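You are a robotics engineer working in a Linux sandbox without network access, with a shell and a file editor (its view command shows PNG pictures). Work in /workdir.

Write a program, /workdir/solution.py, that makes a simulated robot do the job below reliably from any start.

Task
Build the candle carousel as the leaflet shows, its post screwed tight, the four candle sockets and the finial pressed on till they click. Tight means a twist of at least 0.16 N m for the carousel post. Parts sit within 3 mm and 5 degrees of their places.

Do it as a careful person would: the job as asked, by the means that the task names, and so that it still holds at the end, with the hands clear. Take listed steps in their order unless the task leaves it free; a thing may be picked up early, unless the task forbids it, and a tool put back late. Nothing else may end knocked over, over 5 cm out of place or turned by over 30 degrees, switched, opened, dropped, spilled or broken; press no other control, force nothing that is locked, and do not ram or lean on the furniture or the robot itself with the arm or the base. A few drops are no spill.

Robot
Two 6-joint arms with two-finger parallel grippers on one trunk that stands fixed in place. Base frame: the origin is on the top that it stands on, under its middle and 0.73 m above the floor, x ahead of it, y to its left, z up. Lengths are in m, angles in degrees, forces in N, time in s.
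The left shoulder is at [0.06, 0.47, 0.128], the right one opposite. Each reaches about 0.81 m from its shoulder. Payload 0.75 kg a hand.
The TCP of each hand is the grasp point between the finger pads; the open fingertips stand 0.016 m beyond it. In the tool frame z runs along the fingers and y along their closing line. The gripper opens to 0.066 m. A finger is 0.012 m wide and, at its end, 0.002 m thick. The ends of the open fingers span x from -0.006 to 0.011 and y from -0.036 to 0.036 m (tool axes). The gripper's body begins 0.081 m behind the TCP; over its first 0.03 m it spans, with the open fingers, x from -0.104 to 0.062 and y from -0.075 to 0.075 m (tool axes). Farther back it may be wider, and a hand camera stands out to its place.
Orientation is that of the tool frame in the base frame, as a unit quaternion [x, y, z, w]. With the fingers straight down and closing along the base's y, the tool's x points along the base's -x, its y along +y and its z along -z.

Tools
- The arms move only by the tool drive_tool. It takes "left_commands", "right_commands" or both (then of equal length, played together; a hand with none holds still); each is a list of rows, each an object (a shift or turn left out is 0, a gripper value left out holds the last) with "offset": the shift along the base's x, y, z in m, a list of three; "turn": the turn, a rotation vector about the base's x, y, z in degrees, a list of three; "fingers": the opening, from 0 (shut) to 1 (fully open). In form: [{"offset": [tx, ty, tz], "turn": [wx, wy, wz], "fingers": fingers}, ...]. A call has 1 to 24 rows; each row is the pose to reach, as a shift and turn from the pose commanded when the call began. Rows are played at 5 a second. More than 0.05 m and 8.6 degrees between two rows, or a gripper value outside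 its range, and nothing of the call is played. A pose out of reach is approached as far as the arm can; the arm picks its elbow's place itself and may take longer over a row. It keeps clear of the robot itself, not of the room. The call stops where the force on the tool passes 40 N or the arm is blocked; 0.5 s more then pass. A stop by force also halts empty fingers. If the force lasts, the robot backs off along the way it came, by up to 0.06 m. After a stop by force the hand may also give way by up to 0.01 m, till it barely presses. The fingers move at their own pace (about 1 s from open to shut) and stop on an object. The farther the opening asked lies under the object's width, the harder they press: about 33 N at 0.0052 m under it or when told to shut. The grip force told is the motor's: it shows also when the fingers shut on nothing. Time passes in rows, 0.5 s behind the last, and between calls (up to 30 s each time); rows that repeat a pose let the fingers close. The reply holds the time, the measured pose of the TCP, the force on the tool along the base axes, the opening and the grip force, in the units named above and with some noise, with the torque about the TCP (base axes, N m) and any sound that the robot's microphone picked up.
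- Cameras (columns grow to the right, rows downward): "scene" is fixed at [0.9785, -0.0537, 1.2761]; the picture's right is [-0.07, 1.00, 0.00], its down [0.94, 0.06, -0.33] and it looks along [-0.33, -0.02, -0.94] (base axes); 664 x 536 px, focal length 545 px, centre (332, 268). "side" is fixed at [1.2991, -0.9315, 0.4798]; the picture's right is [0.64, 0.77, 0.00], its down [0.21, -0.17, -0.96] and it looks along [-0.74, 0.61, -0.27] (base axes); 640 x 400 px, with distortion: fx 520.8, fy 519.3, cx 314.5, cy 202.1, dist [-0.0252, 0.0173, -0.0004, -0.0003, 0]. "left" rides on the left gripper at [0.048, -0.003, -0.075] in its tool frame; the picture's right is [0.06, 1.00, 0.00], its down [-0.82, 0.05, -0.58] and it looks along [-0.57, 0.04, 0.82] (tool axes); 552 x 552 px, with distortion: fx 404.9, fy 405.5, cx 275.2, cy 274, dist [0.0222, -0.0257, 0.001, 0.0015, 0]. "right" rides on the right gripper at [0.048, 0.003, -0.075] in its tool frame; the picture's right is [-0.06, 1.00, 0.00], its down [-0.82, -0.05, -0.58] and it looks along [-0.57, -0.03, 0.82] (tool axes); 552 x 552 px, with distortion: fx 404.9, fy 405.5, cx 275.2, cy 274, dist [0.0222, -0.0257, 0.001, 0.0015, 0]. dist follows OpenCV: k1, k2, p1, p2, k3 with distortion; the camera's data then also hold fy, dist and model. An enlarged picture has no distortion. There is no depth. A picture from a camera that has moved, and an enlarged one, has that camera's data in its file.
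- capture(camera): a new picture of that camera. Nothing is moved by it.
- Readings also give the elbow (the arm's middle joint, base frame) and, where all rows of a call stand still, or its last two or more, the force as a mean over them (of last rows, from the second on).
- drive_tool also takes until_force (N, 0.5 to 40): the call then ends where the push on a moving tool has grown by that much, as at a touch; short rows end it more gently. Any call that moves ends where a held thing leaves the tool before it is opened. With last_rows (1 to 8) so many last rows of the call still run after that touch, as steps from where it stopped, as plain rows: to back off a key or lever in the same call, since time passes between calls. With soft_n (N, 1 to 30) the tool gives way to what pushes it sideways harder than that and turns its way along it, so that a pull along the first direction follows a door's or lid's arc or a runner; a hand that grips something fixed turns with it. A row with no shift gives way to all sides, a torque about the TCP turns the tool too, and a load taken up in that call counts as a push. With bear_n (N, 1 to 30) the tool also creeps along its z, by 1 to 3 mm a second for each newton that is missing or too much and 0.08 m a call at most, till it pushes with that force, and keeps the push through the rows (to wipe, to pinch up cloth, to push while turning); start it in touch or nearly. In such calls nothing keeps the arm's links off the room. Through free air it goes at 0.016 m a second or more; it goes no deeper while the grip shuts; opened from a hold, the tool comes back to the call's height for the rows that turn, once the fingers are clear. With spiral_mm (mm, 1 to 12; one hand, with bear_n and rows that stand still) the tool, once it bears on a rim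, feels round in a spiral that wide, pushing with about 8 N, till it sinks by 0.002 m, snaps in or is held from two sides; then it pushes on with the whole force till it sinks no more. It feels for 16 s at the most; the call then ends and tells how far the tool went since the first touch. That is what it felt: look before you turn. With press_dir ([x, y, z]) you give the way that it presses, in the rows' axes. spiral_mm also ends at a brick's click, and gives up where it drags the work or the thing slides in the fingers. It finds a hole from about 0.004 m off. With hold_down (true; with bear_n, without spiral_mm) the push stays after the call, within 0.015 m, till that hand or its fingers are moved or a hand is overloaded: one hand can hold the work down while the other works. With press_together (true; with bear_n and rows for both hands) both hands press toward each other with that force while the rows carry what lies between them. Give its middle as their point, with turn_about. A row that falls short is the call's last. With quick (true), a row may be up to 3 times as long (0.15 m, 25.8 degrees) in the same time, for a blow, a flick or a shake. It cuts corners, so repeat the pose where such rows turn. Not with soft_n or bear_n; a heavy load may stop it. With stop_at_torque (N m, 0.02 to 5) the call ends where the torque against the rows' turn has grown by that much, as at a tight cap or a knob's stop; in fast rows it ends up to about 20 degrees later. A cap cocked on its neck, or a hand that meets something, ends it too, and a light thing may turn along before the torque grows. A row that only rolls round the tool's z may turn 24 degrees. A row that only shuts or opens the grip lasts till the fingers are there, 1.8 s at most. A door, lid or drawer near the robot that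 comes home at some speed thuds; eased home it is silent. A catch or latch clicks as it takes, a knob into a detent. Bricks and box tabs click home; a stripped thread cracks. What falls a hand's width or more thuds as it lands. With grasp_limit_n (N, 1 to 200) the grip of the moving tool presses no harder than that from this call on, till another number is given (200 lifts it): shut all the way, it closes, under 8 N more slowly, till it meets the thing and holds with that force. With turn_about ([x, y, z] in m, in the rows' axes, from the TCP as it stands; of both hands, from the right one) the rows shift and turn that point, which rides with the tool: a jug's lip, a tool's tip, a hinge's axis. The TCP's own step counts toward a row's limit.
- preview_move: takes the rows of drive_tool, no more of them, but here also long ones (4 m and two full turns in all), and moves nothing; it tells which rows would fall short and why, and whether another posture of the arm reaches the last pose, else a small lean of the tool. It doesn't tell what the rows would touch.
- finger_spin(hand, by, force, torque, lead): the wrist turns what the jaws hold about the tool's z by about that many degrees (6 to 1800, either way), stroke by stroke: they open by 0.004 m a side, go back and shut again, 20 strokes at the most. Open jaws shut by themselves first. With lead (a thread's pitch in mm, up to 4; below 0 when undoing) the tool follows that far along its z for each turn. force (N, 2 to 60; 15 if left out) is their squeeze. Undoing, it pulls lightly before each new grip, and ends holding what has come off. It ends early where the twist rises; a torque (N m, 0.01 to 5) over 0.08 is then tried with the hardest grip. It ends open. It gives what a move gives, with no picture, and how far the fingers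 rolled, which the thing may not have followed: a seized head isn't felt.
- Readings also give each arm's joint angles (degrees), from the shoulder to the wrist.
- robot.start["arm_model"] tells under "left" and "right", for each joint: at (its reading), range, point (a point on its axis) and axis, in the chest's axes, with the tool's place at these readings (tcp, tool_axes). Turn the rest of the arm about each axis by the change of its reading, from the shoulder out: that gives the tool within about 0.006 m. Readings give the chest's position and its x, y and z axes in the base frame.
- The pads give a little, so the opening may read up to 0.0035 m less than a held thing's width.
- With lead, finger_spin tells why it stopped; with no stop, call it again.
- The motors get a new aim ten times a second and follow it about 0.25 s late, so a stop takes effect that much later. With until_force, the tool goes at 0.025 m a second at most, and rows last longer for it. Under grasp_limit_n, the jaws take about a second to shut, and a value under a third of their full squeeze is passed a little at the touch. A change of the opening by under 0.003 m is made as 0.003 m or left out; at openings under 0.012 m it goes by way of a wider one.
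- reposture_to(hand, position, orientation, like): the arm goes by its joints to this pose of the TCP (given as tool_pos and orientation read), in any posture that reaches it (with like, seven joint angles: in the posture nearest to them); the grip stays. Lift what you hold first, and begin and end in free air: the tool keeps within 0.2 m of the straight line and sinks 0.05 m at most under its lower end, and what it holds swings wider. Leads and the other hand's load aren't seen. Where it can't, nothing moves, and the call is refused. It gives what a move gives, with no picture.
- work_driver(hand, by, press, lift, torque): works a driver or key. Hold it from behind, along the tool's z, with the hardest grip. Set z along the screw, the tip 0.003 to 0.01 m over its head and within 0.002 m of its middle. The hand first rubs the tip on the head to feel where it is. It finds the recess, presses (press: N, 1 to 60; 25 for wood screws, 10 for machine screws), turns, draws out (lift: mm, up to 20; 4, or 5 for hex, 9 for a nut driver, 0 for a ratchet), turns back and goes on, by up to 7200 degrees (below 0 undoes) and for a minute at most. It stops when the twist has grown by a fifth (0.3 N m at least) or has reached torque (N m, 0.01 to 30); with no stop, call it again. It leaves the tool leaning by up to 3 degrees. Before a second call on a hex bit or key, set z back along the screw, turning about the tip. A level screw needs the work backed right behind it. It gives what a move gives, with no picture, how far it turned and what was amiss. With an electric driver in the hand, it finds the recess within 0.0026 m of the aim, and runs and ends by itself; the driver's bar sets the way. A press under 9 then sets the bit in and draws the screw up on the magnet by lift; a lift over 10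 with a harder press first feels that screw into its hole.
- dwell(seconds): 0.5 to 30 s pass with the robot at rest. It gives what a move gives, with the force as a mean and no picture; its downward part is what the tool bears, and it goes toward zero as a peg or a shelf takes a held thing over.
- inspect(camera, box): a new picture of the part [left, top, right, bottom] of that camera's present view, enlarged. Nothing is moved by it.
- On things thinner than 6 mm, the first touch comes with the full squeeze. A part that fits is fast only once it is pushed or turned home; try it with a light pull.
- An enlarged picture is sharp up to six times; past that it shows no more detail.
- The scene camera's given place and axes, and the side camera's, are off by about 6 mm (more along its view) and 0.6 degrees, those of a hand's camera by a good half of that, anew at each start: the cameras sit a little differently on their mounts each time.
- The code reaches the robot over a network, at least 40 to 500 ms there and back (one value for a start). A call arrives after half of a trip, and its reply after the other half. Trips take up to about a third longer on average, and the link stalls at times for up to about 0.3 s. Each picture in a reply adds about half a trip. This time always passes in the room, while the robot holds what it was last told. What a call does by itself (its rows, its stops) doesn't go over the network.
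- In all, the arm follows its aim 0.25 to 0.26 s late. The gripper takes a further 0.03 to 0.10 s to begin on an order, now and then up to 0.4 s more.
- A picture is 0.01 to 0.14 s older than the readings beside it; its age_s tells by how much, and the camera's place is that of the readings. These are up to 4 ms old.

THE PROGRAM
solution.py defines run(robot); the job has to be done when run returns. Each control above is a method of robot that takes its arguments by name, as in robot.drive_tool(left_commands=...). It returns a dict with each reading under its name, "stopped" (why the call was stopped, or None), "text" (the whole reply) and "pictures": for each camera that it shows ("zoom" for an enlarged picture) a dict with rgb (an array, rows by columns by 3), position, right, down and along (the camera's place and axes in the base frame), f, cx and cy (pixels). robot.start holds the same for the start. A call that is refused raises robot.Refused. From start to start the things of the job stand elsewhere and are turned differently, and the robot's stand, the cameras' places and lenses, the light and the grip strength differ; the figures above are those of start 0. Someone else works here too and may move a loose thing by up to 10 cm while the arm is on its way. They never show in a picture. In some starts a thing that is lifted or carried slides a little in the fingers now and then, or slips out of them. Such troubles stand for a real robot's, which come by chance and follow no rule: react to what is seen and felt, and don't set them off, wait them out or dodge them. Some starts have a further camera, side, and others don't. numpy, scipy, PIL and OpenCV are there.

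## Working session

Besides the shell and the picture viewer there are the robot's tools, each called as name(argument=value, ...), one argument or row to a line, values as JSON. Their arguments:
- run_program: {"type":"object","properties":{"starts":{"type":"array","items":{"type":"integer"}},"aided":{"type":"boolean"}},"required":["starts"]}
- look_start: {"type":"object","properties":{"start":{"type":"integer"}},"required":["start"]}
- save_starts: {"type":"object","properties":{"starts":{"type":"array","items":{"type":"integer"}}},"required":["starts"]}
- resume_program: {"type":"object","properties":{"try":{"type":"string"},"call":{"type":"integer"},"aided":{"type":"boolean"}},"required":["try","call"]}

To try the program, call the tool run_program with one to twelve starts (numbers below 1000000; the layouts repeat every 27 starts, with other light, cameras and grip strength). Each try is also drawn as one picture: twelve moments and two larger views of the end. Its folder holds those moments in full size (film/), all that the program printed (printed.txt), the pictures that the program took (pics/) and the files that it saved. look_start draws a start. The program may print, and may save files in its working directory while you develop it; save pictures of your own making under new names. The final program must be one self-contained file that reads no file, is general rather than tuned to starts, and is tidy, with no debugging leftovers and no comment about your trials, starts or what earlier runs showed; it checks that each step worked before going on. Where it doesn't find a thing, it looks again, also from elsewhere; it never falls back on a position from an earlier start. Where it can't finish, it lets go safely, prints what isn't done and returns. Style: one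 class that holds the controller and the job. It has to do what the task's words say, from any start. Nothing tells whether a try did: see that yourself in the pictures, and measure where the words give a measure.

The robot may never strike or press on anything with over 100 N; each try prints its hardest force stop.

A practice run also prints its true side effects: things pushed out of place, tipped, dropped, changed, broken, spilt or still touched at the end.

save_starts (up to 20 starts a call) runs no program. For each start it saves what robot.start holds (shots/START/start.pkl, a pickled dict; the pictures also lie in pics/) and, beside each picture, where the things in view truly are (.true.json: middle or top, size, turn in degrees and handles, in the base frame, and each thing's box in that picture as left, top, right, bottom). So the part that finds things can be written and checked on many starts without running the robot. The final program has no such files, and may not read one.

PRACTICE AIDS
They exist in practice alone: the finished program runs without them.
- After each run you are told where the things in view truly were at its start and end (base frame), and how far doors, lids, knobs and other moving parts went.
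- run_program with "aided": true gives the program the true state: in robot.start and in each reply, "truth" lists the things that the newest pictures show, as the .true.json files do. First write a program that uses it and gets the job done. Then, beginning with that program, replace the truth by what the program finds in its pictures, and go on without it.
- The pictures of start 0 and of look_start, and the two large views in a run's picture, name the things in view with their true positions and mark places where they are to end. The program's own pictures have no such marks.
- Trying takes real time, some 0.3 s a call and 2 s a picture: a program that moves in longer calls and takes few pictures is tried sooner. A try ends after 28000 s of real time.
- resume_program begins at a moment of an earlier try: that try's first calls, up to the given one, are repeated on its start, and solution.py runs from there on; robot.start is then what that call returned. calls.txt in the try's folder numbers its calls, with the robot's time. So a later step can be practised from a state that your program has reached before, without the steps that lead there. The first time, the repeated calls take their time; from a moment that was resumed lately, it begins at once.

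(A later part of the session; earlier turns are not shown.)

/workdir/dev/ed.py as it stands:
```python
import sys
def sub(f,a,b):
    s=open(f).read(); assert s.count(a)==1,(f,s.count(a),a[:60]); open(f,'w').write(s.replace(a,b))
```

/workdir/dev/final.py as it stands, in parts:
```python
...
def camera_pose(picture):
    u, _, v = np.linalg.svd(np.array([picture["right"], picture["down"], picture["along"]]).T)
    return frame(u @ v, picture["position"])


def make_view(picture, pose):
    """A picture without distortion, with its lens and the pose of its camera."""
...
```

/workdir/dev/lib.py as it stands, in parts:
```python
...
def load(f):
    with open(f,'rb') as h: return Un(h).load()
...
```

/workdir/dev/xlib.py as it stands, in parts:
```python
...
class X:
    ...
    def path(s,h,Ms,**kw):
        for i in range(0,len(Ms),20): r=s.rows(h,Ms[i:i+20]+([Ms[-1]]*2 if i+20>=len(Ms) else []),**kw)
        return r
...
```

```bash
cd /workdir/dev; cat p5.py p6.py; ls runs | tail -15; ls runs/035_start22; cat runs/035_start22/printed.txt
```

```text
# ---------------------------------------------------------------------------- planning

FAR = 0.04  # more room than this makes no difference
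STAND_OFF = 0.05  # the straight stretch on which a hand comes and goes
LIFT = 0.03  # how high a part is raised when it is picked up
HOVER = 0.012  # how high a part is brought in over the mouth of its seat
GAPE = 9 * MM  # how much wider than a part the fingers open
REGRASP = 3.0  # the cost of setting a part down and taking it up again


def make_room(bodies, ground):
    """What an arm has to keep clear of."""
    points = np.vstack([ground.rim, *(apply(body.pose, body.shape.cloud) for body in bodies)])
    points = points[points[:, 2] > 2 * MM]
    return Record(bodies=bodies, points=points, squares=(points ** 2).sum(1), ground=ground)


def slack(room, bodies, least=FAR):
    """How much more room than they need some bodies have, up to a limit."""
    for body in bodies:
        for solid in body.shape.blocks:
            corners, centre = apply(body.pose, solid.vertices), apply(body.pose, solid.centre)
            reach = solid.radius + max(least, 0) + body.shape.margin
            near = room.points[room.squares - room.points @ (2 * centre) < reach ** 2 - centre @ centre]
            gap = (corners[:, 2] - room.ground.height[cells(corners)]).min() + 1.5 * MM
            if len(near):
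                normals = body.pose[:3, :3] @ solid.planes[:, :3].T
                levels = solid.planes[:, 3] - body.pose[:3, 3] @ normals
                gap = min(gap, (normals.T @ near.T + levels[:, None]).max(0).min())
            least = min(least, gap - body.shape.margin)
    return least


def awkwardness(joints):
    """A cost for a posture: the elbow and the wrist should be bent, and the forearm not twisted."""
    _, _, elbow, twist, wrist, roll = joints / DEG
    return (max(0, 55 - elbow) / 20) ** 2 + (max(0, 32 - wrist) / 16) ** 2 + (twist / 70) ** 2 + (roll / 160) ** 2


def grasp(height, lean, point=PAD):
    """The pose of the tool on a part, with a point of the fingers at a height on its axis and leaning off it."""
    axes = pointing(0, lean * DEG)
    return frame(axes, UP * height - axes @ point)


def squared(pose):
    """The pose turned about its z axis till its y axis is level."""
    axis = pose[:3, 2]
    return frame(about_z(bearing(axis)) @ about_y(angle_between(axis, UP)), pose[:3, 3])


def backed_off(tool, distance):
    return shifted(tool, -distance * tool[:3, 2])


def best_hold(side, grip, body, opening, rise, room, skews=(0,)):
    """The best way for an arm to have a grip on a body, to come and go, and to raise it; None if there is none."""
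    pose, ways, best = squared(body.pose), [], None
    upright = abs(pose[2, 2]) > np.cos(30 * DEG)
    grip = frame(about_z(np.pi / 2 - bearing(grip[:3, 1]))) @ grip
    turns, skews = (range(0, 360, 12), [0]) if upright else ((0, -10, 10, 180, 170, 190), skews)
    for turn, skew in itertools.product(turns, skews):
        tool = pose @ frame(about_z(turn * DEG)) @ grip
        tool = nudged(tool @ frame(position=PAD), [0, 0, 0, 0, 0, skew * DEG]) @ frame(position=-PAD)
        joints = backward(side, tool) if tool[2, 2] < -np.cos(67 * DEG) else None
        if joints is not None:
            cost = awkwardness(joints) + 2 * (1 + tool[2, 2]) ** 2 + 20 * tool[2, 1] ** 2 + abs(skew) / 4
            ways.append((cost, tool, joints))
    for cost, tool, joints in sorted(ways, key=lambda way: way[0]):
        if best and cost > best.cost:
            break
        others = [backed_off(tool, STAND_OFF), backed_off(tool, STAND_OFF / 3), shifted(tool, UP * rise)]
        postures = [joints] + [backward(side, other) for other in others]
        least = 4 * MM if all(angles is not None for angles in postures) else 0
        for angles in postures:
            if least > 0:
                least = slack(room, limbs(side, angles, opening), least)
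        if least > 0:
            cost += ((4 * MM - least) / (3 * MM)) ** 2 + awkwardness(postures[-1]) / 3
            if not best or cost < best.cost:
                best = Record(side=side, body=body, grip=grip, tool=tool, cost=cost)
    return best


def all_holds(body, rise, room, choices=None, skews=(0,)):
    """The best hold on a body for each arm and lean that has one."""
    choices = itertools.product(SHOULDERS, range(-175, 180, 5)) if choices is None else choices
    height, width = body.shape.grip
    found = {(side, lean): best_hold(side, grasp(height, lean), body, width + GAPE, rise, room, skews)
             for side, lean in choices}
    return {choice: hold for choice, hold in found.items() if hold}


def best_carry(start, goal):
    """The cost, first hold and goal of the cheapest way to carry a part straight from one place to another."""
    plans = [(hold.cost + goal.holds[side, lean].cost + (lean < 10), hold, goal)
             for (side, lean), hold in start.holds.items() if (side, lean) in goal.holds]
    return min(plans, key=lambda plan: plan[0], default=(np.inf, None, None))


def find_sweeps(hub, grips, opening, room, enough):
    """The ways to swing a hand clockwise round the axis of a hub; wide and easy ones have more merit."""
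    sweeps = []
    for side, grip in itertools.product(SHOULDERS, grips):
        run = []
        for angle in bearing(SHOULDERS[side] - hub[:3, 3]) + np.arange(-180, 362, 3) * DEG:
            tool = hub @ frame(about_z(angle)) @ grip
            joints, before = backward(side, tool), backward(side, backed_off(tool, 0.03))
            if (joints is not None and before is not None and awkwardness(joints) < 2.5
                    and (not run or np.abs(joints - run[-1][1]).max() < 15 * DEG)
                    and slack(room, limbs(side, joints, opening), 2 * MM) > 0):
                run.append((angle, joints))
                continue
            while len(run) > 1 and run[-1][0] - run[0][0] > enough:
                run.pop(0 if awkwardness(run[0][1]) > awkwardness(run[-1][1]) else -1)
            if len(run) > 7:
                angles, postures = zip(*run)
                merit = np.ptp(angles) / enough - 0.1 * np.mean([awkwardness(joints) for joints in postures])
                sweeps.append(Record(side=side, grip=grip, opening=opening, start=angles[-1], end=angles[0],
                                     postures=postures, merit=merit))
            run = []
    return sweeps


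def best_brace(sweep, base, bodies, ground):
    """The best way for the other arm to press its shut fingertips on the base during a sweep, or None."""
    side = next(side for side in SHOULDERS if side != sweep.side)
    crowd = [body for joints in (*sweep.postures[::5], sweep.postures[-1])
             for body in limbs(sweep.side, joints, sweep.opening)]
    room = make_room([*bodies, *crowd], ground)
    places = [Body(BASE, frame(position=polar(radius, angle * DEG, 16 * MM)), base)
              for radius in (0.055, 0.083) for angle in range(0, 360, 15)]
    holds = [best_hold(side, grasp(6 * MM, lean, TIP), place, 0.0, 0.03, room)
             for place in places for lean in (20, 35, 50)]
    return min(filter(None, holds), key=lambda hold: hold.cost, default=None)


def posture(side, tool):
    """The joint angles for a pose close to one that was planned."""
    joints = backward(side, tool, 9 * DEG)
    if joints is None:
        raise Setback("a place is out of reach")
    return joints


def lifted(side, joints, height):
    """The posture with the tool raised to a height, drawn in toward the shoulder as far as needed."""
    tool = forward(side, joints)
    for pull in np.arange(0, 0.25, 0.01):
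        raised = backward(side, shifted(tool, polar(-pull, joints[0], max(0, height - tool[2, 3]))), 3 * DEG)
        if raised is not None:
            return raised
    return joints


def straight(side, start, end):
    """Postures that take the tool along a straight line."""
    change = difference(end, start)
    count = int(max(norm(change[:3]) / 0.01, norm(change[3:]) / (4 * DEG))) + 1
    return [posture(side, nudged(start, change * (k + 1) / count)) for k in range(count)]


def spaced(side, route, pace, turn=5 * DEG):
    """Postures along a route, evenly spaced so that no step of the tool is longer than a pace or a turn."""
    fine = np.vstack([np.linspace(a, b, int(np.abs(b - a).max() / (3 * DEG)) + 1, endpoint=False)
                      for a, b in zip(route, route[1:])] + [route[-1]])
    poses = [forward(side, joints) for joints in fine]
    steps = [difference(b, a) for a, b in zip(poses, poses[1:])]
    marks = np.cumsum([0] + [max(norm(step[:3]) / pace, norm(step[3:]) / turn, 1e-9) for step in steps])
    return np.array([np.interp(np.linspace(0, marks[-1], int(marks[-1]) + 2), marks, column) for column in fine.T]).T


def find_route(side, start, end, slack_at, wanted):
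    """The lowest way from one posture to another that keeps the wanted distance from things."""
    best = (-np.inf, None)
    ends = [(forward(side, joints)[:3, 3], slack_at(joints)) for joints in (start, end)]
    for height in (0.0, 0.12, 0.16, 0.2, 0.24, 0.28, 0.33, 0.38):
        route = [start, lifted(side, start, height), lifted(side, end, height), end]
        spare = FAR
        for joints in spaced(side, route, 0.015):
            place = forward(side, joints)[:3, 3]
            needed = min(wanted, *(free - 1 * MM + 0.1 * norm(place - point) for point, free in ends))
            free = slack_at(joints)
            spare = min(spare, free - needed if free > min(0, needed) else free - wanted - FAR)
            if spare < best[0]:
                break
        best = max(best, (spare, route), key=lambda entry: entry[0])
        if spare >= 0:
            break
    if best[0] < -wanted - FAR:
        raise Setback("there is no free way for the arm")
    return best[1][1:]


def find_spots(room):
    """Free places to set a part down: some between the arms and some near each of them."""
    ground = room.ground
    places = cell_places(*(8 * np.array(np.nonzero(ground.flat[::8, ::8]))), 0.0)
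    places[:, 2] = ground.height[cells(places)]
    above = room.points[room.points[:, 2] > ground.height[cells(room.points)] + 3 * MM]
    free = cKDTree(above[:, :2]).query(places[:, :2])[0]
    reach = np.array([norm(places[:, :2] - shoulder[:2], axis=1) for shoulder in SHOULDERS.values()])
    spots = []
    for count, remoteness in ((4, reach.max(0)), (2, abs(reach[0] - 0.42)), (2, abs(reach[1] - 0.42))):
        cost = np.where((free > 0.03) & (places[:, 0] > 0.3), remoteness - 3 * np.minimum(free, 0.06), np.inf)
        for _ in range(count):
            if np.isfinite(cost.min()):
                spots.append(places[cost.argmin()])
                cost[norm(places - spots[-1], axis=1) < 0.06] = np.inf
    return spots


def find_stops(shape, room, lying):
    """Poses in which a part can be set down, standing or lying."""
    poses = [resting_pose(shape, place, turn, shape.tilts[lying])
             for place in find_spots(room) for turn in (range(0, 360, 60) if lying else [0])]
    return [Body(shape, pose, depth=0.0) for pose in poses
            if slack(room, [Body(shape, shifted(pose, UP * 0.01))]) > 4 * MM]


def plan_carry(part, seats, room, lying):
    """The cost, first hold and goal of the cheapest way to get a part seated by way of one or two stops."""
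    rest = make_room([body for body in room.bodies if body is not part], room.ground)
    stops = find_stops(part.shape, rest, False) + (find_stops(part.shape, rest, True) if lying else [])
    for stop in stops:
        stop.holds = all_holds(stop, LIFT, rest, {choice for body in (part, *seats) for choice in body.holds})
        stop.ahead = min(best_carry(stop, seat)[0] for seat in seats) + REGRASP
    plans = []
    for stop in stops:
        cost, hold, _ = best_carry(part, stop)
        ahead = min(stop.ahead, *(best_carry(stop, other)[0] + REGRASP + other.ahead for other in stops))
        plans.append((cost + ahead, hold, stop))
    return min(plans, key=lambda plan: plan[0], default=(np.inf, None, None))


# ---------------------------------------------------------------------------- calibration

def lookouts(side, target, slack_at, count):
    """Safe postures for pictures of a target, as unlike each other as can be, in a short order."""
    sight, random, choices = unit(np.array([-0.42, 0.0, 0.91])), np.random.default_rng(0), []
    for azimuth, lean, roll, distance in random.uniform((-80, -15, -100, 0.24), (80, 75, 100, 0.42), (3000, 4)):
        axes = pointing(bearing(target - SHOULDERS[side]) + azimuth * DEG, lean * DEG, roll * DEG)
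        tool = frame(axes, target - axes @ (sight * distance + (0.048, 0, -0.075)))
        joints = backward(side, tool)
        if (len(choices) < 150 and joints is not None and awkwardness(joints) < 2
                and tool[2, 3] > 0.15 and slack_at(joints) > 0.055):
            slopes = np.c_[jacobian(side, joints) * 3 * DEG, np.vstack([axes, 0 * axes]) * 4 * MM]
            slopes[:3] += np.cross(slopes[3:].T, target - tool[:3, 3]).T
            choices.append((joints, np.c_[slopes / doubt(0.7, 0.7, 0.3, 0.3)[:, None], 15 * np.eye(6)[:, [0, 1, 5]]]))
    known, chosen = np.eye(12), []
    for _ in range(min(count, len(choices))):
        k = np.argmax([np.linalg.slogdet(known + slopes.T @ slopes)[1] for _, slopes in choices])
        joints, slopes = choices.pop(k)
        known += slopes.T @ slopes
        chosen.append(joints)
    chosen.sort(key=lambda joints: forward(side, joints)[2, 3])
    ordered = [chosen.pop()] if chosen else []
    while chosen:
        ordered.append(chosen.pop(np.argmin(norm(np.array(chosen) - ordered[-1], axis=1))))
    return ordered


def sight_base(view, pose, others, search):
    """Where a view sees the base, in the camera's axes, and the weights of that; both None if it does not."""
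    body = Body(BASE, pose)
    body.doubt = doubt(30, 30, 6, 6)
    if search:
        fit([view], [body], others, search, reaches=(14, 9, 6, 4, 2.5, 1.5))
        find_turn(view, body, others, 30 * DEG, 1 * DEG)
    fit([view], [body], others, reaches=(2.5, 1.5, 1, 0.6, 0.4))
    if body.match < 0.5:
        return None, None
    covariance = body.covariance + np.diag(doubt(0.4, 0.4, 0.15, 0.15) ** 2)
    return inverse(view.pose) @ body.pose, np.linalg.cholesky(np.linalg.inv(covariance)).T


def solve_calibration(samples, base, eye):
    """Joint offsets, camera mounts, the scene camera and the base that best explain sightings of the base."""
    arm_spread = np.r_[np.full(6, 3 * DEG), doubt(4, 4, 0.4, 0.4)]
    spread = np.r_[arm_spread, arm_spread, doubt(6, 10, 0.6, 0.6), doubt(50, 0.01, 0.01, 20)]

    def unpack(unknowns):
        *arms, scene, place = (unknowns * spread).reshape(6, 6)
        return dict(zip(SHOULDERS, (arms[:2], arms[2:]))), nudged(eye, scene), nudged(base, place)

    def misfit(unknowns):
        arms, scene, place = unpack(unknowns)
        rows = [unknowns]
        for sample in samples:
            camera = scene
            if sample.side:
                offsets, mount = arms[sample.side]
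                camera = forward(sample.side, sample.reading + offsets) @ nudged(sample.mount, mount)
            errors = sample.weights @ difference(camera @ sample.seen, place)
            rows.append(errors / (1 + errors @ errors / 40) ** 0.25)
        return np.concatenate(rows)

    return unpack(least_squares(misfit, np.zeros(36), method="lm", ftol=1e-5).x)

034_start35
034_start36
034_start41
034_start42
034_start43
035_start17
035_start18
035_start19
035_start20
035_start21
035_start22
035_start23
035_start24
035_start25
035_start26
calls.txt
film
film.png
pics
printed.txt
solution.py
Setback: the socket has not clicked home
Setback: the right arm was stopped in row 3 (right hand): the force on the tool passed its limit at 40 N (the readings are from after the stop); the commanded pose is now the measured one
Setback: the right arm was stopped in row 3 (right hand): the force on the tool passed its limit at 40 N (the readings are from after the stop); the commanded pose is now the measured one
Setback: the right arm was stopped in row 3 (right hand): the force on the tool passed its limit at 40 N (the readings are from after the stop); the commanded pose is now the measured one
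Setback: the right arm was stopped in row 3 (right hand): the force on the tool passed its limit at 40 N (the readings are from after the stop); the commanded pose is now the measured one
Setback: the right arm was stopped in row 3 (right hand): the force on the tool passed its limit at 40 N (the readings are from after the stop); the commanded pose is now the measured one
Setback: the right arm was stopped in row 3 (right hand): the force on the tool passed its limit at 40 N (the readings are from after the stop); the commanded pose is now the measured one
Setback: the right arm was stopped in row 3 (right hand): the force on the tool passed its limit at 40 N (the readings are from after the stop); the commanded pose is now the measured one
Setback: the right arm was stopped in row 3 (right hand): the force on the tool passed its limit at 40 N (the readings are from after the stop); the commanded pose is now the measured one
Not done: 3 x socket not in place; 4 x candle not in place; 1 x socket not fastened; 1 x post not in place; 1 x turntable not in place; 3 x figure not in place; 1 x wheel not in place; 1 x finial not in place.
```

```bash
cd /workdir/dev; sed -n 100,175p runs/035_start22/calls.txt | cut -c1-220; cat e22.py; sed -n 270,300p p7.py; sed -n 1,45p p9.py
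```

```text
100 185.0 s capture
101 185.2 s inspect
102 186.5 s drive_tool
103 187.7 s drive_tool
104 190.8 s drive_tool
105 190.9 s capture
106 191.0 s inspect
107 192.8 s drive_tool
108 194.4 s drive_tool
109 194.5 s capture
110 194.6 s inspect
111 196.8 s drive_tool
112 198.2 s drive_tool
113 199.6 s drive_tool
114 199.8 s capture
115 201.3 s drive_tool
116 202.7 s drive_tool
117 204.2 s drive_tool
118 205.7 s drive_tool
119 207.1 s drive_tool
120 208.3 s drive_tool
121 209.8 s drive_tool
122 211.2 s drive_tool
123 212.7 s drive_tool
124 214.1 s drive_tool
125 215.6 s drive_tool
126 217.0 s drive_tool
127 218.4 s drive_tool
128 219.9 s drive_tool
129 221.3 s drive_tool
130 222.7 s drive_tool
131 224.1 s drive_tool
132 225.5 s drive_tool
133 227.2 s drive_tool
134 228.6 s drive_tool
135 230.0 s drive_tool
136 231.4 s drive_tool
137 232.9 s drive_tool
138 234.3 s drive_tool
139 235.7 s drive_tool
140 237.2 s drive_tool
141 238.8 s drive_tool
142 241.0 s drive_tool
143 241.1 s capture
144 241.3 s inspect
145 247.3 s drive_tool
146 249.1 s drive_tool
147 249.2 s capture
148 249.6 s inspect
149 251.8 s drive_tool
150 257.2 s drive_tool
151 259.0 s drive_tool
152 259.1 s capture
153 259.3 s inspect
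154 261.4 s drive_tool
155 262.8 s drive_tool
156 262.9 s capture
157 264.5 s drive_tool
158 265.7 s drive_tool
159 267.1 s drive_tool
160 268.6 s drive_tool
161 270.0 s drive_tool
162 271.4 s drive_tool
163 272.8 s drive_tool
164 274.3 s drive_tool
165 275.7 s drive_tool
166 277.1 s drive_tool
167 278.5 s drive_tool
168 279.9 s drive_tool
169 281.4 s drive_tool
170 282.8 s drive_tool
171 284.2 s drive_tool
172 285.6 s drive_tool
173 287.0 s drive_tool
174 288.4 s drive_tool
175 289.9 s drive_tool
def run(robot):
    Dev(robot).go()
            raise Setback("the base moved while the cameras were calibrated on it")
        if any(sum(sample.side == side and sample.seen is not None for sample in samples) < 5 for side in SHOULDERS):
            raise Setback("a hand's camera saw too little of the base")
        self.calibrated, self.loose = True, []

    def measure(self, arm, doubts, search=0.0, scene=True):
        """Fits bodies, given with their doubts, to new pictures, and corrects the arm's place and its grip."""
        bodies, views = list(doubts), [self.hand_view(arm)]
        for body in bodies:
            body.doubt = doubts[body]
        views[0].doubt = doubt(1.0, 1.0, 0.25, 0.25)
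        if scene:
            views.append(self.scene_view(np.vstack([apply(body.pose, body.shape.cloud[::5]) for body in bodies])))
        others = [body for body in self.bodies() if body not in bodies]
        fit(views, bodies, others, search)
        for body in bodies:
            if body.shape.period and body.doubt[5] > 5 * DEG:
                find_turn(views[-1], body, [other for other in (*bodies, *others) if other is not body], 30 * DEG)
                fit(views, bodies, others)
        tool = views[0].pose @ inverse(arm.mount)
        arm.trim = arm.trim + joint_change(arm.side, arm.joints, tool, 2 * DEG)
        if arm.held in bodies:
            arm.grip = inverse(arm.held.pose) @ tool
        self.update(arm)
        return views

    # ------------------------------------------------------------------------ keeping track

    def track_base(self, whole):
        """Finds the base again, and the turn of what spins on it; gives an enlarged view of them."""
        base, others = self.base, self.bodies()
        before = frame(about_z(bearing(base.pose[:3, 0])), base.pose[:3, 3] * [1, 1, 0])
        height = 0.01 if self.calibrated else 20
        for search in (0.01, 0.15):
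            base.pose, base.doubt = before, doubt(50, height, 0.01, 0.5)
            fit([whole], [base], others, search, reaches=(4, 3))
            view = self.scene_view(apply(base.pose, np.vstack([BASE.cloud * 1.12, WHEEL.cloud + UP * 0.13])))
            fit([view], [base], others, 0.005)
            find_turn(view, base, others, 2 * np.pi if search > 0.01 else BASE.period)
            base.doubt = doubt(2 + height, height, 0.01, 3)
            fit([view], [base], others)
            if base.match > 0.5:
                base.pose = frame(base.pose[:3, :3], back_project(view, project(view, base.pose[:3, 3]), 0.0))
                break
        else:
            base.pose = before
            raise Setback("the base is not in sight")
        for seat in reversed(self.seats):
            if seat.filled and seat.shape.period:
                find_turn(view, seat, others, seat.shape.period)
        return view

    def searches(self, whole, shapes):
        """Ever more thorough sets of views in which to look for some shapes."""
        masks, views = colours(whole), []
        for colour in (colour for colour in COLOURS if any(shape.colour == colour for shape in shapes)):
            for patch in strays(whole, masks[colour] & ~cover(whole, self.bodies(), colour), 20 * MM ** 2, self.ground):
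                corners = back_project(whole, cv2.convexHull(patch)[:, 0], 0.0)
                points = np.vstack([corners + offset for offset in ring(0.015, 0.0, 6)])
                if not any(in_picture(view, points).all() for view in views):
                    views.append(self.scene_view(points))
        yield views
        places = cell_places(*(110 * np.array(np.nonzero(self.ground.on_table[::110, ::110]))), 0.0)
        yield [self.scene_view(place + ring(0.15, 0.0)) for place in places if place[0] > 0.1]
        for side, aside in itertools.product(SHOULDERS if self.calibrated else [], (0.0, 0.7)):
            arm = self.take_turn(side)
            target = self.base.pose[:3, 3] + SHOULDERS[side] * [0, aside, 0]
            for joints in lookouts(side, target, self.slack_for(arm, 0.06), 3):
                self.travel(arm, joints)
                yield [self.hand_view(arm)]
```

save_starts(
  starts=[17,18,19,20,21,22,23,24,25,26],
)

```text
shots/17: start.pkl, pics/000_scene.true.json, pics/000_right.true.json, pics/000_left.true.json, pics/000_side.true.json
shots/18: start.pkl, pics/000_scene.true.json, pics/000_right.true.json, pics/000_left.true.json, pics/000_side.true.json
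shots/19: start.pkl, pics/000_scene.true.json, pics/000_right.true.json, pics/000_left.true.json, pics/000_side.true.json
shots/20: start.pkl, pics/000_scene.true.json, pics/000_right.true.json, pics/000_left.true.json, pics/000_side.true.json
shots/21: start.pkl, pics/000_scene.true.json, pics/000_right.true.json, pics/000_left.true.json, pics/000_side.true.json
shots/22: start.pkl, pics/000_scene.true.json, pics/000_right.true.json, pics/000_left.true.json, pics/000_side.true.json
shots/23: start.pkl, pics/000_scene.true.json, pics/000_right.true.json, pics/000_left.true.json, pics/000_side.true.json
shots/24: start.pkl, pics/000_scene.true.json, pics/000_right.true.json, pics/000_left.true.json, pics/000_side.true.json
shots/25: start.pkl, pics/000_scene.true.json, pics/000_right.true.json, pics/000_left.true.json, pics/000_side.true.json
shots/26: start.pkl, pics/000_scene.true.json, pics/000_right.true.json, pics/000_left.true.json, pics/000_side.true.json
```

```bash
cd /workdir/dev; cat t_job.py; cat mk mkfinal; cat sm.sh lg.sh; cat p2.py
```

```text
import sys,pickle,time
from lib import *
class R:
    Refused=ValueError
def setup(s):
    r=R(); r.start=pickle.load(open(f'shots/{s}/start.pkl','rb')); c=Carousel(r)
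    import t_spot; V,B=t_spot.data(s); v=V[0]
    c.ground=map_ground(v,[]); c.leaflet=find_leaflet(v,c.ground); c.rack=find_rack([b for b in B if b.shape is CANDLE])
    c.base=[b for b in B if b.shape is BASE][0]; c.seats=make_seats(c.base); c.loose=[b for b in B if b is not c.base]
    return c
if __name__=='__main__':
  for s in map(int,sys.argv[1:]):
    c=setup(s); print('start',s,c.base.pose[:2,3]*1e3); out=[]
    for n in range(30):
        seat=min((q for q in c.seats if not q.filled),key=lambda q:ORDER.index(q.shape),default=None)
        if seat is None: break
        t=time.process_time()
        try: h,g=c.choose(seat.shape)
        except Setback as e: out.append(str(e)); break
        out.append('%s %s%.0f%s%s %.0fs'%(seat.shape.name[:3],h.side[0],angle_between(h.grip[:3,2],-UP)/DEG*np.sign(h.grip[0,2]),'' if standing(h.body) else 'L','' if g.host else '>stop'+('' if standing(g) else 'L'),time.process_time()-t))
        if g.host: g.filled=True; c.loose.remove(h.body)
        else: h.body.pose=g.pose
        if g.host and g.shape is POST:
            for grips,o,e in (([grasp(45*MM,l) for l in(30,35,40,45)],18*MM,135*DEG),([grasp(8.5*MM,l) for l in(-42,-44)],34*MM,45*DEG)):
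                t=time.process_time(); W=find_sweeps(frame(position=g.pose[:3,3]),grips,o,make_room(c.bodies(),c.ground),e)
                for side in SHOULDERS:
                    w=max((w for w in W if w.side==side),key=lambda w:w.merit,default=None)
                    b=w and best_brace(w,c.base,c.bodies(),c.ground)
                    out.append('[%s %s brace %s %.0fs]'%(side[0],w and '%.0f..%.0f'%(w.start/DEG,w.end/DEG),b and '%.1f'%b.cost,time.process_time()-t)); t=time.process_time()
    print(' | '.join(out),flush=True)
#!/bin/bash
cd /workdir/dev; cat p1.py p2.py p3.py p4.py p5.py p6.py p7.py p8.py p9.py h0.py > lib.py; [ -n "$1" ] && cat lib.py $1 > ../solution.py; python -c "import lib"
#!/bin/bash
cd /workdir/dev; cat p1.py p2.py p3.py p4.py p5.py p6.py p7.py p8.py p9.py pz.py > final.py; python lint.py; [ "$1" = go ] && cp final.py ../solution.py
#!/bin/bash
# sm.sh RUN [pattern]: the notable lines of the logs of a run
for d in /workdir/runs/$1_start*; do echo "== $(basename $d) $(tail -1 $d/log.txt | cut -c1-14)"; grep -E "${2:-SETBACK|FINAL|Traceback|Error}" $d/log.txt | sed 's/; the commanded pose is now the measured one//' | cut -c1-${W:-150}; done
lg () 
{ 
    awk -F'[][ ]' -v a=$2 -v b=$3 '$2>=a && $2<=b' runs/$1/log.txt | sed 's/; the commanded.*//' | cut -c1-${W:-175}
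}
lg "$@"
def make_shape(name, solids, blocks=(), deck=False, **facts):
    """Solids are what a camera sees; the cloud and the convex blocks serve to avoid collisions."""
    return Record(name=name, solids=solids, blocks=[block(points) for points in blocks],
                  cloud=np.vstack([surface(solid, 4 * MM) for solid in solids]),
                  height=max(np.vstack(solid.pieces)[:, 2].max() for solid in solids),
                  area=np.pi * solids[0].corners[:, 0].max() ** 2, margin=0.0, deck=deck, **facts)


def pegs(radius, height, circle, angles, level):
    return [lathe((radius + 0.3, 0), (radius, 0), (radius, height - 1), (radius - 1, height), (0, height),
                  at=polar(circle, angle * DEG, level)) for angle in angles]


def blade(angle):
    outline = [(10, 3.1), (72.5, 13.0), (76.5, 12.3), (79.2, 9.8), (80, 6.5)]
    points = [(x, side * y, z) for x, y in outline for side in (-1, 1) for z in (-1, 1)]
    return block(apply(frame(about_z(angle * DEG) @ spin([28 * DEG, 0, 0]), UP * 8.0), points))


# period: the turn after which a part looks the same; tilts: the ways it can rest, upright first and lying second;
# grip: height and width of the place to hold; deck: things may rest on its first solid.
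BASE = make_shape("base", [lathe((0, 0), (95, 0), (98, 3.7), (98, 11.2), (95, 16), (0, 16)),
                           *pegs(4, 7, 78, (45, 135, 225, 315), 16), *pegs(2.9, 10, 0, [0], 16)],
                  colour="wood", period=90 * DEG, tilts=(0,), deck=True)
SOCKET = make_shape("socket", [lathe((0, 8), (5, 8), (5, 0), (8, 0), (7, 4), (8, 8.5), (15, 11), (15, 12.05),
                                     (10, 11.3), (10, 26), (8.2, 26), (8.2, 11.5), (0, 11.5))],
                    [drum(8, 0) + drum(15, 11.5) + drum(10, 26)],
                    colour="brass", period=0, tilts=(0, 106, 58, 180), grip=(22 * MM, 20 * MM))
POST = make_shape("post", [lathe((0, 0), (12.3, 0), (12.8, 0.5), (12.8, 10.3), (10.9, 14), (3.9, 14), (3.9, 141.6),
                                 (3.45, 142.1), (2.35, 142.1), (2.35, 151), (1.4, 152), (0, 152))],
                  [drum(13, 0, 14), drum(4, 0, 152)],
                  colour="brass", period=0, tilts=(0, 93.5), grip=(45 * MM, 8 * MM))
TURNTABLE = make_shape("turntable", [lathe((0, 0), (12, 0), (12, 2), (53, 2), (54, 3), (54, 6), (53, 7), (0, 7)),
                                     lathe((9.3, 7), (9, 7), (9, 99.6), (6.5, 99.6), (6.5, 110), (5.8, 111),
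                                           (4.45, 111), (4.45, 90), (0, 90)),
                                     *pegs(3, 9, 42, (30, 150, 270), 7)],
                       [drum(54, 2, 7) + drum(45, 16), drum(9, 0, 111)],
                       colour="white", period=120 * DEG, tilts=(0, 114), grip=(78 * MM, 18 * MM), deck=True)
FIGURE = make_shape("figure", [lathe((0, 0), (9, 0), (9, 11.7), (8.05, 24.1), (5.15, 28.1), (0, 28.1)),
                               lathe((0, 28.1), (7.55, 28.1), (7.55, 29.3), (0, 29.3)),
                               lathe(*[(6.5 * np.sin(a), 35.6 - 6.5 * np.cos(a)) for a in np.linspace(0, np.pi, 11)])],
                    [drum(9, 0, 20) + drum(6, 42)],
                    colour="blue", period=0, tilts=(0, 94), grip=(14 * MM, 18 * MM))
CANDLE = make_shape("candle", [lathe((0, 0), (6.3, 0), (6.9, 0.8), (6.9, 53.2), (1.9, 58.2), (0, 58.2)),
                               lathe((0.65, 58.2), (0.65, 65.2), (0, 65.2))],
                    [drum(7, 0, 53) + drum(1, 65)],
                    colour="red", period=0, tilts=(0, 90), grip=(40 * MM, 14 * MM))
WHEEL = make_shape("wheel", [lathe((0, 12), (7, 12), (7, 0), (13, 0), (13, 2.5), (10.5, 6), (10.5, 10), (13, 13.5),
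                                   (13, 26), (4.5, 26), (4.5, 13), (0, 13)), *map(blade, range(0, 360, 45))],
                   [drum(80, 1, 15), drum(13, 0, 26)],
                   colour="wood", period=45 * DEG, tilts=(0,), grip=(22 * MM, 26 * MM))
FINIAL = make_shape("finial", [lathe((0, 0), (7.45, 0), (7.45, 12.5), (5.1, 14.4), (8.45, 18), (8.45, 22), (4, 26.9),
                                     (1, 31.9), (0, 32))],
                    [drum(7.5, 0) + drum(8.5, 20) + drum(1, 32)],
                    colour="brass", period=0, tilts=(0, 87), grip=(17 * MM, 16.9 * MM))


# The leaflet's order, and for each part the seats that it offers: guest, place, depth of the fit.
ORDER = [SOCKET, POST, TURNTABLE, FIGURE, CANDLE, WHEEL, FINIAL]
SEATS = {BASE: [(SOCKET, polar(78, angle * DEG, 16), 7) for angle in (45, 135, 225, 315)] + [(POST, UP * 16, 10)],
         SOCKET: [(CANDLE, UP * 11.5, 14.5)],
         POST: [(TURNTABLE, UP * 14, 138), (WHEEL, UP * 113.6, 38.4), (FINIAL, UP * 142.1, 10)],
         TURNTABLE: [(FIGURE, polar(42, angle * DEG, 7), 9) for angle in (30, 150, 270)]}


# Points between the fingers, in the tool's axes: the middle of the pads, the tips' corner and their end.
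PAD, TIP, END = np.array([[3.0, 0.0, 10.0], [8.0, 0.0, 15.0], [5.0, 0.0, 15.0]]) * MM
# Parts that click: the height and width of a shoulder to press on, and the point of the fingers that does it.
PRESSING = {SOCKET: (11.8 * MM, 21 * MM, TIP), FINIAL: (25.5 * MM, 10 * MM, END)}
PITCH = 1 * MM  # of the post's thread
TIGHT = 0.16  # newton metres


def make_seats(host):
    """All the seats on a body and on its guests.  Once filled, a seat stands for the part in it."""
    seats = []
    for shape, place, depth in SEATS.get(host.shape, []):
        home = frame(position=place * MM)
        seat = Body(shape, home, host, home=home, depth=depth * MM, filled=False, fast=False, done=False)
        seats += [seat, *make_seats(seat)]
    return seats


def misplacement(seat, pose):
    """How far a pose is from a seat's home: sideways, in height and in tilt."""
    error = inverse(seat.host.pose @ seat.home) @ pose
    return norm(error[:2, 3]), error[2, 3], angle_between(error[:3, 2], UP)


def limb(margin, *corners):
    """A piece of the robot, with the room that it needs; its cloud keeps the other arm at a distance."""
    blocks = [block(points) for points in corners]
    shells = [surface(solid, 12 * MM) - solid.centre for solid in blocks]
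    cloud = np.vstack([solid.centre + shell + 12 * MM * unit(shell) for solid, shell in zip(blocks, shells)])
    return Record(solids=blocks, blocks=blocks, cloud=cloud, margin=margin * MM, deck=False)


WIDEST = 66 * MM
PALM = limb(3, box((-22, 20), (-78, 78), (-97, -75)), box((20, 62), (-17, 17), (-95, -72)),
            [(x, y, z) for y in (-27, 27)
             for x, z in ((-40, -97), (-105, -97), (-117, -115), (-100, -135), (-40, -135))],
            box((-42, 22), (-32, 32), (-200, -97)))
FINGERS = [limb(0.5, *[[(x, side * y, z) for z, xs, ys in sections for x in xs for y in ys] for sections in (
    ((15, (-2, 8), (0, 3)), (0, (-7, 12), (0.5, 10)), (-52, (-29, 29), (3, 27))),
    ((-52, (-23, 23), (2, 33)), (-75, (-23, 23), (2, 33))))]) for side in (-1, 1)]
LINKS = [limb(10, box((-18, 18), (-18, 18), (60, 300)),
              box((-18, 18), (-18, 18), [195]) + box((-20, 60), (-46, 46), [240])
              + box((-20, 85), (-46, 46), (275, 325))),
         limb(10, box((-22, 22), (-46, 46), (-20, 30)) + box((-22, 22), (-25, 25), [200]),
              box((-30, 30), (-36, 36), (200, 325)))]


def limbs(side, joints, opening):
    """The two fingers, the palm and the links of an arm as bodies."""
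    upper, fore, _, tool = chain(side, joints)
    poses = [tool @ frame(position=(0, way * opening / 2, 0)) for way in (-1, 1)] + [tool, upper, fore]
    return [Body(shape, pose) for shape, pose in zip([*FINGERS, PALM, *LINKS], poses)]
```

View /workdir/shots/25/pics/000_scene.png

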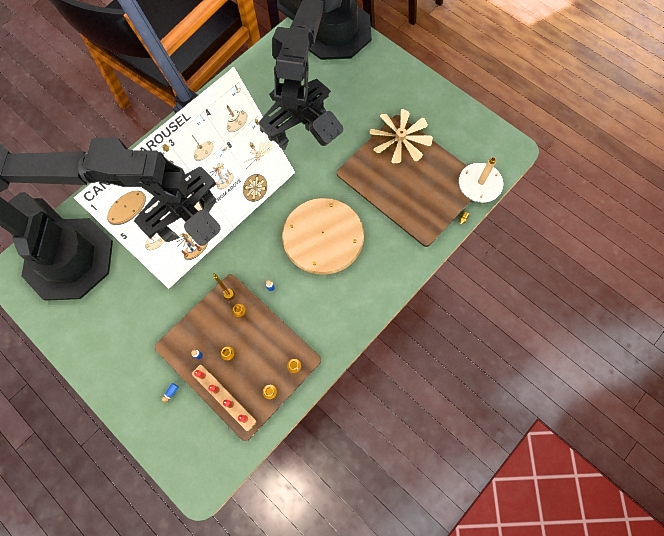

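```bash
cd /workdir/dev; cat t_spot.py | head -30; ./mk; python - <<'E'
import json
for t in json.load(open('shots/25/pics/000_scene.true.json')): print(t)
E
```

```text
import sys,pickle,time
from lib import *
from dbg import draw,sheet,label
ALL=[BASE,*ORDER]
def data(s):
    if os.path.exists(f'runs/027_start{s}'):
        log=load(f'runs/027_start{s}/log.pkl'); V=[v for v,t in log]; T=log[0][1]
        for v in V: v.image=v.image.astype(np.float32)
    else:
        log=pickle.load(open(f'runs/010_start{s}/log.pkl','rb')); T=log[0]['truth']; p=log[0]['pictures']['scene']
        V=[make_view(p,camera_pose(p))]+[make_view(r['pictures']['zoom'],camera_pose(p)) for r in log[1:]]
    B=truth_bodies(T); v=V[0]; v.doubt=doubt(6,10,.6,.6); big=[Body(b.shape,b.pose) for b in B if b.shape in(BASE,TURNTABLE,WHEEL,POST)]
    for b in big: b.doubt=FIXED
    fit([v],big,search=.03,reaches=(8,6,4,3,2)); v.doubt=FIXED
    for w in V: w.pose=v.pose; w.hands=[]
    return V,B
def crop(v,b,N=150,half=28,z=None):
    P=middle_of(b); u=project(v,P); z=N/(2*max(half,b.shape.height*600)*MM*pixels_per_metre(v,P)); A=np.array([[z,0,N/2-z*u[0]],[0,z,N/2-z*u[1]]])
    return A,lambda im:cv2.warpAffine(im,A,(N,N),flags=cv2.INTER_LINEAR)
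def best_view(V,b):
    ok=[v for v in V if in_picture(v,apply(b.pose,b.shape.cloud),8).all()]
    return max(ok,key=lambda v:v.lens[0,0]) if ok else None
S27=(2,5,7,9,12,13); S10=(0,1,3,4,8,11,15,16)
time_s
things
```

```bash
cd /workdir/dev; python - <<'E'
import json
for t in json.load(open('shots/25/pics/000_scene.true.json'))['things']: print({k:v for k,v in t.items() if k not in('box',)})
E
python - <<'E'
from ed import sub
sub('t_spot.py',"""    else:
        log=pickle.load(open(f'runs/010""","""    elif not os.path.exists(f'runs/010_start{s}'):
        import json
        p=pickle.load(open(f'shots/{s}/start.pkl','rb'))['pictures']['scene']; T=json.load(open(f'shots/{s}/pics/000_scene.true.json'))['things']
        V=[make_view(p,camera_pose(p))]
    else:
        log=pickle.load(open(f'runs/010""")
E
cat p1.py | sed -n 95,200p
```

```text
{'name': 'carousel base', 'centre': [0.471, -0.014, 0.013], 'size': [0.196, 0.196, 0.026], 'yaw': 73.0, 'tilt': 0, 'foot_top_z': [0.0, 0.026]}
{'name': 'carousel candle', 'centre': [0.641, -0.435, 0.04], 'size': [0.014, 0.014, 0.059], 'yaw': 90.0, 'tilt': 0, 'foot_top_z': [0.01, 0.069]}
{'name': 'carousel candle', 'centre': [0.597, -0.435, 0.04], 'size': [0.014, 0.014, 0.059], 'yaw': 90.0, 'tilt': 0, 'foot_top_z': [0.01, 0.069]}
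{'name': 'carousel candle', 'centre': [0.553, -0.435, 0.04], 'size': [0.014, 0.014, 0.059], 'yaw': 90.0, 'tilt': 0, 'foot_top_z': [0.01, 0.069]}
{'name': 'carousel candle', 'centre': [0.509, -0.435, 0.04], 'size': [0.014, 0.014, 0.059], 'yaw': 90.0, 'tilt': 0, 'foot_top_z': [0.01, 0.069]}
{'name': 'carousel turntable', 'centre': [0.663, 0.352, 0.066], 'size': [0.108, 0.108, 0.111], 'yaw': 37.0, 'tilt': 0, 'foot_top_z': [0.01, 0.121]}
{'name': 'choir figure', 'centre': [0.48, -0.51, 0.008], 'size': [0.018, 0.018, 0.042], 'yaw': 8.0, 'tilt': 94, 'foot_top_z': [-0.004, 0.02]}
{'name': 'choir figure', 'centre': [0.466, -0.412, 0.031], 'size': [0.018, 0.018, 0.042], 'yaw': 27.0, 'tilt': 0, 'foot_top_z': [0.01, 0.052]}
{'name': 'choir figure', 'centre': [0.469, -0.191, 0.021], 'size': [0.018, 0.018, 0.042], 'yaw': 96.0, 'tilt': 0, 'foot_top_z': [0.0, 0.042]}
{'name': 'carousel fan wheel', 'centre': [0.432, 0.318, 0.023], 'size': [0.16, 0.16, 0.026], 'yaw': 167.0, 'tilt': 0, 'foot_top_z': [0.01, 0.036]}
{'name': 'carousel post', 'centre': [0.415, -0.27, 0.086], 'size': [0.026, 0.026, 0.152], 'yaw': 90.0, 'tilt': 0, 'foot_top_z': [0.01, 0.162]}
{'name': 'candle socket', 'centre': [0.64, -0.36, 0.023], 'size': [0.03, 0.03, 0.026], 'yaw': 90.0, 'tilt': 0, 'foot_top_z': [0.01, 0.036]}
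{'name': 'candle socket', 'centre': [0.64, -0.285, 0.023], 'size': [0.03, 0.03, 0.026], 'yaw': 90.0, 'tilt': 0, 'foot_top_z': [0.01, 0.036]}
{'name': 'candle socket', 'centre': [0.461, -0.281, 0.023], 'size': [0.03, 0.03, 0.026], 'yaw': -64.0, 'tilt': 0, 'foot_top_z': [0.01, 0.036]}
{'name': 'candle socket', 'centre': [0.513, -0.365, 0.023], 'size': [0.03, 0.03, 0.026], 'yaw': -151.0, 'tilt': 0, 'foot_top_z': [0.01, 0.036]}
{'name': 'carousel finial', 'centre': [0.692, 0.247, 0.008], 'size': [0.017, 0.017, 0.032], 'yaw': 27.0, 'tilt': 87, 'foot_top_z': [-0.003, 0.019]}

def apart(pose, other):
    """One length for how far two poses of a hand are from each other; height counts for less."""
    return norm(difference(pose, other) * [1, 1, 0.6, 0.04, 0.04, 0.04])


def unit(vector):
    return vector / norm(vector, axis=-1, keepdims=True)


def angle_between(a, b):
    return np.arctan2(norm(np.cross(a, b)), np.dot(a, b))


def swing(a, b):
    """The shortest rotation that takes direction a to direction b."""
    axis = np.cross(a, b)
    return spin(axis / max(norm(axis), 1e-12) * angle_between(a, b))


def bearing(vector):
    return np.arctan2(vector[1], vector[0])


def polar(radius, angle, height=0.0):
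    return np.array([radius * np.cos(angle), radius * np.sin(angle), height])


# ---------------------------------------------------------------------------- arms

SHOULDERS = {"left": np.array([0.06, 0.47, 0.128]), "right": np.array([0.06, -0.47, 0.128])}
JOINT_SIGNS = {"left": np.array([-1, 1, 1, -1, 1, -1]), "right": np.ones(6)}
UPPER_ARM = np.array([0.06, 0.0, 0.3])
FOREARM, HAND = 0.3, 0.1997
# The limits keep the elbow bent and the wrist off its singularity.
LOWEST = np.array([-120, -70, 31, -160, 13, -167]) * DEG
HIGHEST = np.array([120, 66, 160, 160, 119, 167]) * DEG


def chain(side, joints):
    """Frames of the upper arm, the forearm, the wrist and the tool."""
    upper = frame(about_z(joints[0]) @ about_y(joints[1]), SHOULDERS[side])
    fore = upper @ frame(about_y(joints[2]), UPPER_ARM)
    wrist = fore @ frame(about_z(joints[3]) @ about_y(joints[4]), UP * FOREARM)
    return upper, fore, wrist, wrist @ frame(about_z(joints[5]), UP * HAND)


def forward(side, joints):
    return chain(side, joints)[-1]


def jacobian(side, joints):
    upper, fore, wrist, tool = chain(side, joints)
    axes = np.array([UP, upper[:3, 1], fore[:3, 1], fore[:3, 2], wrist[:3, 1], wrist[:3, 2]])
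    pivots = np.array([link[:3, 3] for link in (upper, upper, fore, wrist, wrist, wrist)])
    return np.c_[np.cross(axes, tool[:3, 3] - pivots), axes].T


def joint_change(side, joints, tool, spread):
    """The small change of joint angles, of about a spread at most, that brings the tool to a pose."""
    scale = np.repeat([1 / (0.05 * MM), 1 / (0.04 * DEG)], 3)
    slopes = np.vstack([jacobian(side, joints) * scale[:, None], np.eye(6) / spread])
    misfit = np.r_[difference(tool, forward(side, joints)) * scale, np.zeros(6)]
    return np.linalg.lstsq(slopes, misfit, rcond=None)[0]


def backward(side, tool, grace=0.0):
    """Joint angles for a tool pose, or None where it is out of reach."""
    x, y, z = tool[:3, 3] - HAND * tool[:3, 2] - SHOULDERS[side]
    upper, crook = np.hypot(UPPER_ARM[0], UPPER_ARM[2]), np.arctan2(UPPER_ARM[0], UPPER_ARM[2])
    cosine = (x * x + y * y + z * z - upper ** 2 - FOREARM ** 2) / (2 * upper * FOREARM)
    if abs(cosine) >= 1:
        return None
    bend = np.arccos(cosine)
    waist = np.arctan2(y, x)
    pitch = np.arctan2(np.hypot(x, y), z) - np.arctan2(FOREARM * np.sin(bend), upper + FOREARM * cosine)
    rest = (about_z(waist) @ about_y(pitch + bend)).T @ tool[:3, :3]
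    joints = np.array([waist, pitch - crook, bend + crook, np.arctan2(rest[1, 2], rest[0, 2]),
                       np.arccos(min(rest[2, 2], 1)), np.arctan2(rest[2, 1], -rest[2, 0])])
    return joints if (joints > LOWEST - grace).all() and (joints < HIGHEST + grace).all() else None


def pointing(azimuth, lean, roll=0.0):
    """Tool axes with the fingers leaning out of straight down; without roll the camera is below."""
    return about_z(azimuth) @ about_y(np.pi - lean) @ about_z(roll)


# ---------------------------------------------------------------------------- shapes

def ring(radius, height, count=24):
    angles = np.linspace(0, 2 * np.pi, count, endpoint=False)
    return polar(radius, angles, np.full(count, height)).T


def lathe(*profile, at=(0, 0, 0)):
    """A solid of revolution from (radius, height) corners, listed outward and upward."""
    corners = np.array(profile, float) * MM
    sides = np.diff(corners, axis=0)
    lengths = norm(sides, axis=1)
    turns = (np.diff(np.arctan2(sides[:, 1], sides[:, 0])) + np.pi) % (2 * np.pi) - np.pi
    at = np.array(at, float) * MM
    middle = (corners[:, 1].min() + corners[:, 1].max()) / 2
    return Record(round=True, at=at, corners=corners, sides=sides, lengths=lengths, turns=turns,
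                  normals=np.c_[sides[:, 1], -sides[:, 0]] / lengths[:, None],
                  pieces=[np.vstack([ring(*a), ring(*b)]) + at for a, b in zip(corners, corners[1:])],
                  centre=at + UP * middle, radius=norm(corners - [0, middle], axis=1).max())
```

```bash
cd /workdir/dev; time python t_job.py 25 22 2>&1 | cut -c1-900
```

```text
start 25 [471. -14.]
soc r10 5s | soc r20 4s | soc r10>stop 11s | soc l10 3s | soc r15>stop 5s | soc l30 1s | pos r30 1s | [l 376..244 brace 1.1 4s] | [r 114..9 brace 0.5 3s] | [l 475..430 brace 0.0 3s] | [r 222..198 brace 0.1 2s] | tur l40 1s | fig r20 3s | fig r35 2s | fig r55L 5s | can r10 4s | can r20 3s | can r45 2s | can r10>stop 5s | can l30 1s | whe l30 1s | no finial can be reached and brought to its place
start 22 [466.  41.]
soc r10 5s | soc r25 4s | soc r35 2s | soc r50 1s | pos r30 1s | [l 379..244 brace 1.4 3s] | [r 109..-5 brace 0.6 4s] | [l 460..415 brace 0.0 2s] | [r -137..-182 brace 0.2 3s] | tur l35 1s | fig r20 3s | fig r30 2s | fig r10>stop 5s | fig l20 1s | can r15 4s | can r25 3s | can r35 2s | can r10>stop 4s | can l10 1s | whe l20 1s | fin l60L 4s
real	2m7.:00s
user	2m6.902s
sys	0m0.165s
```

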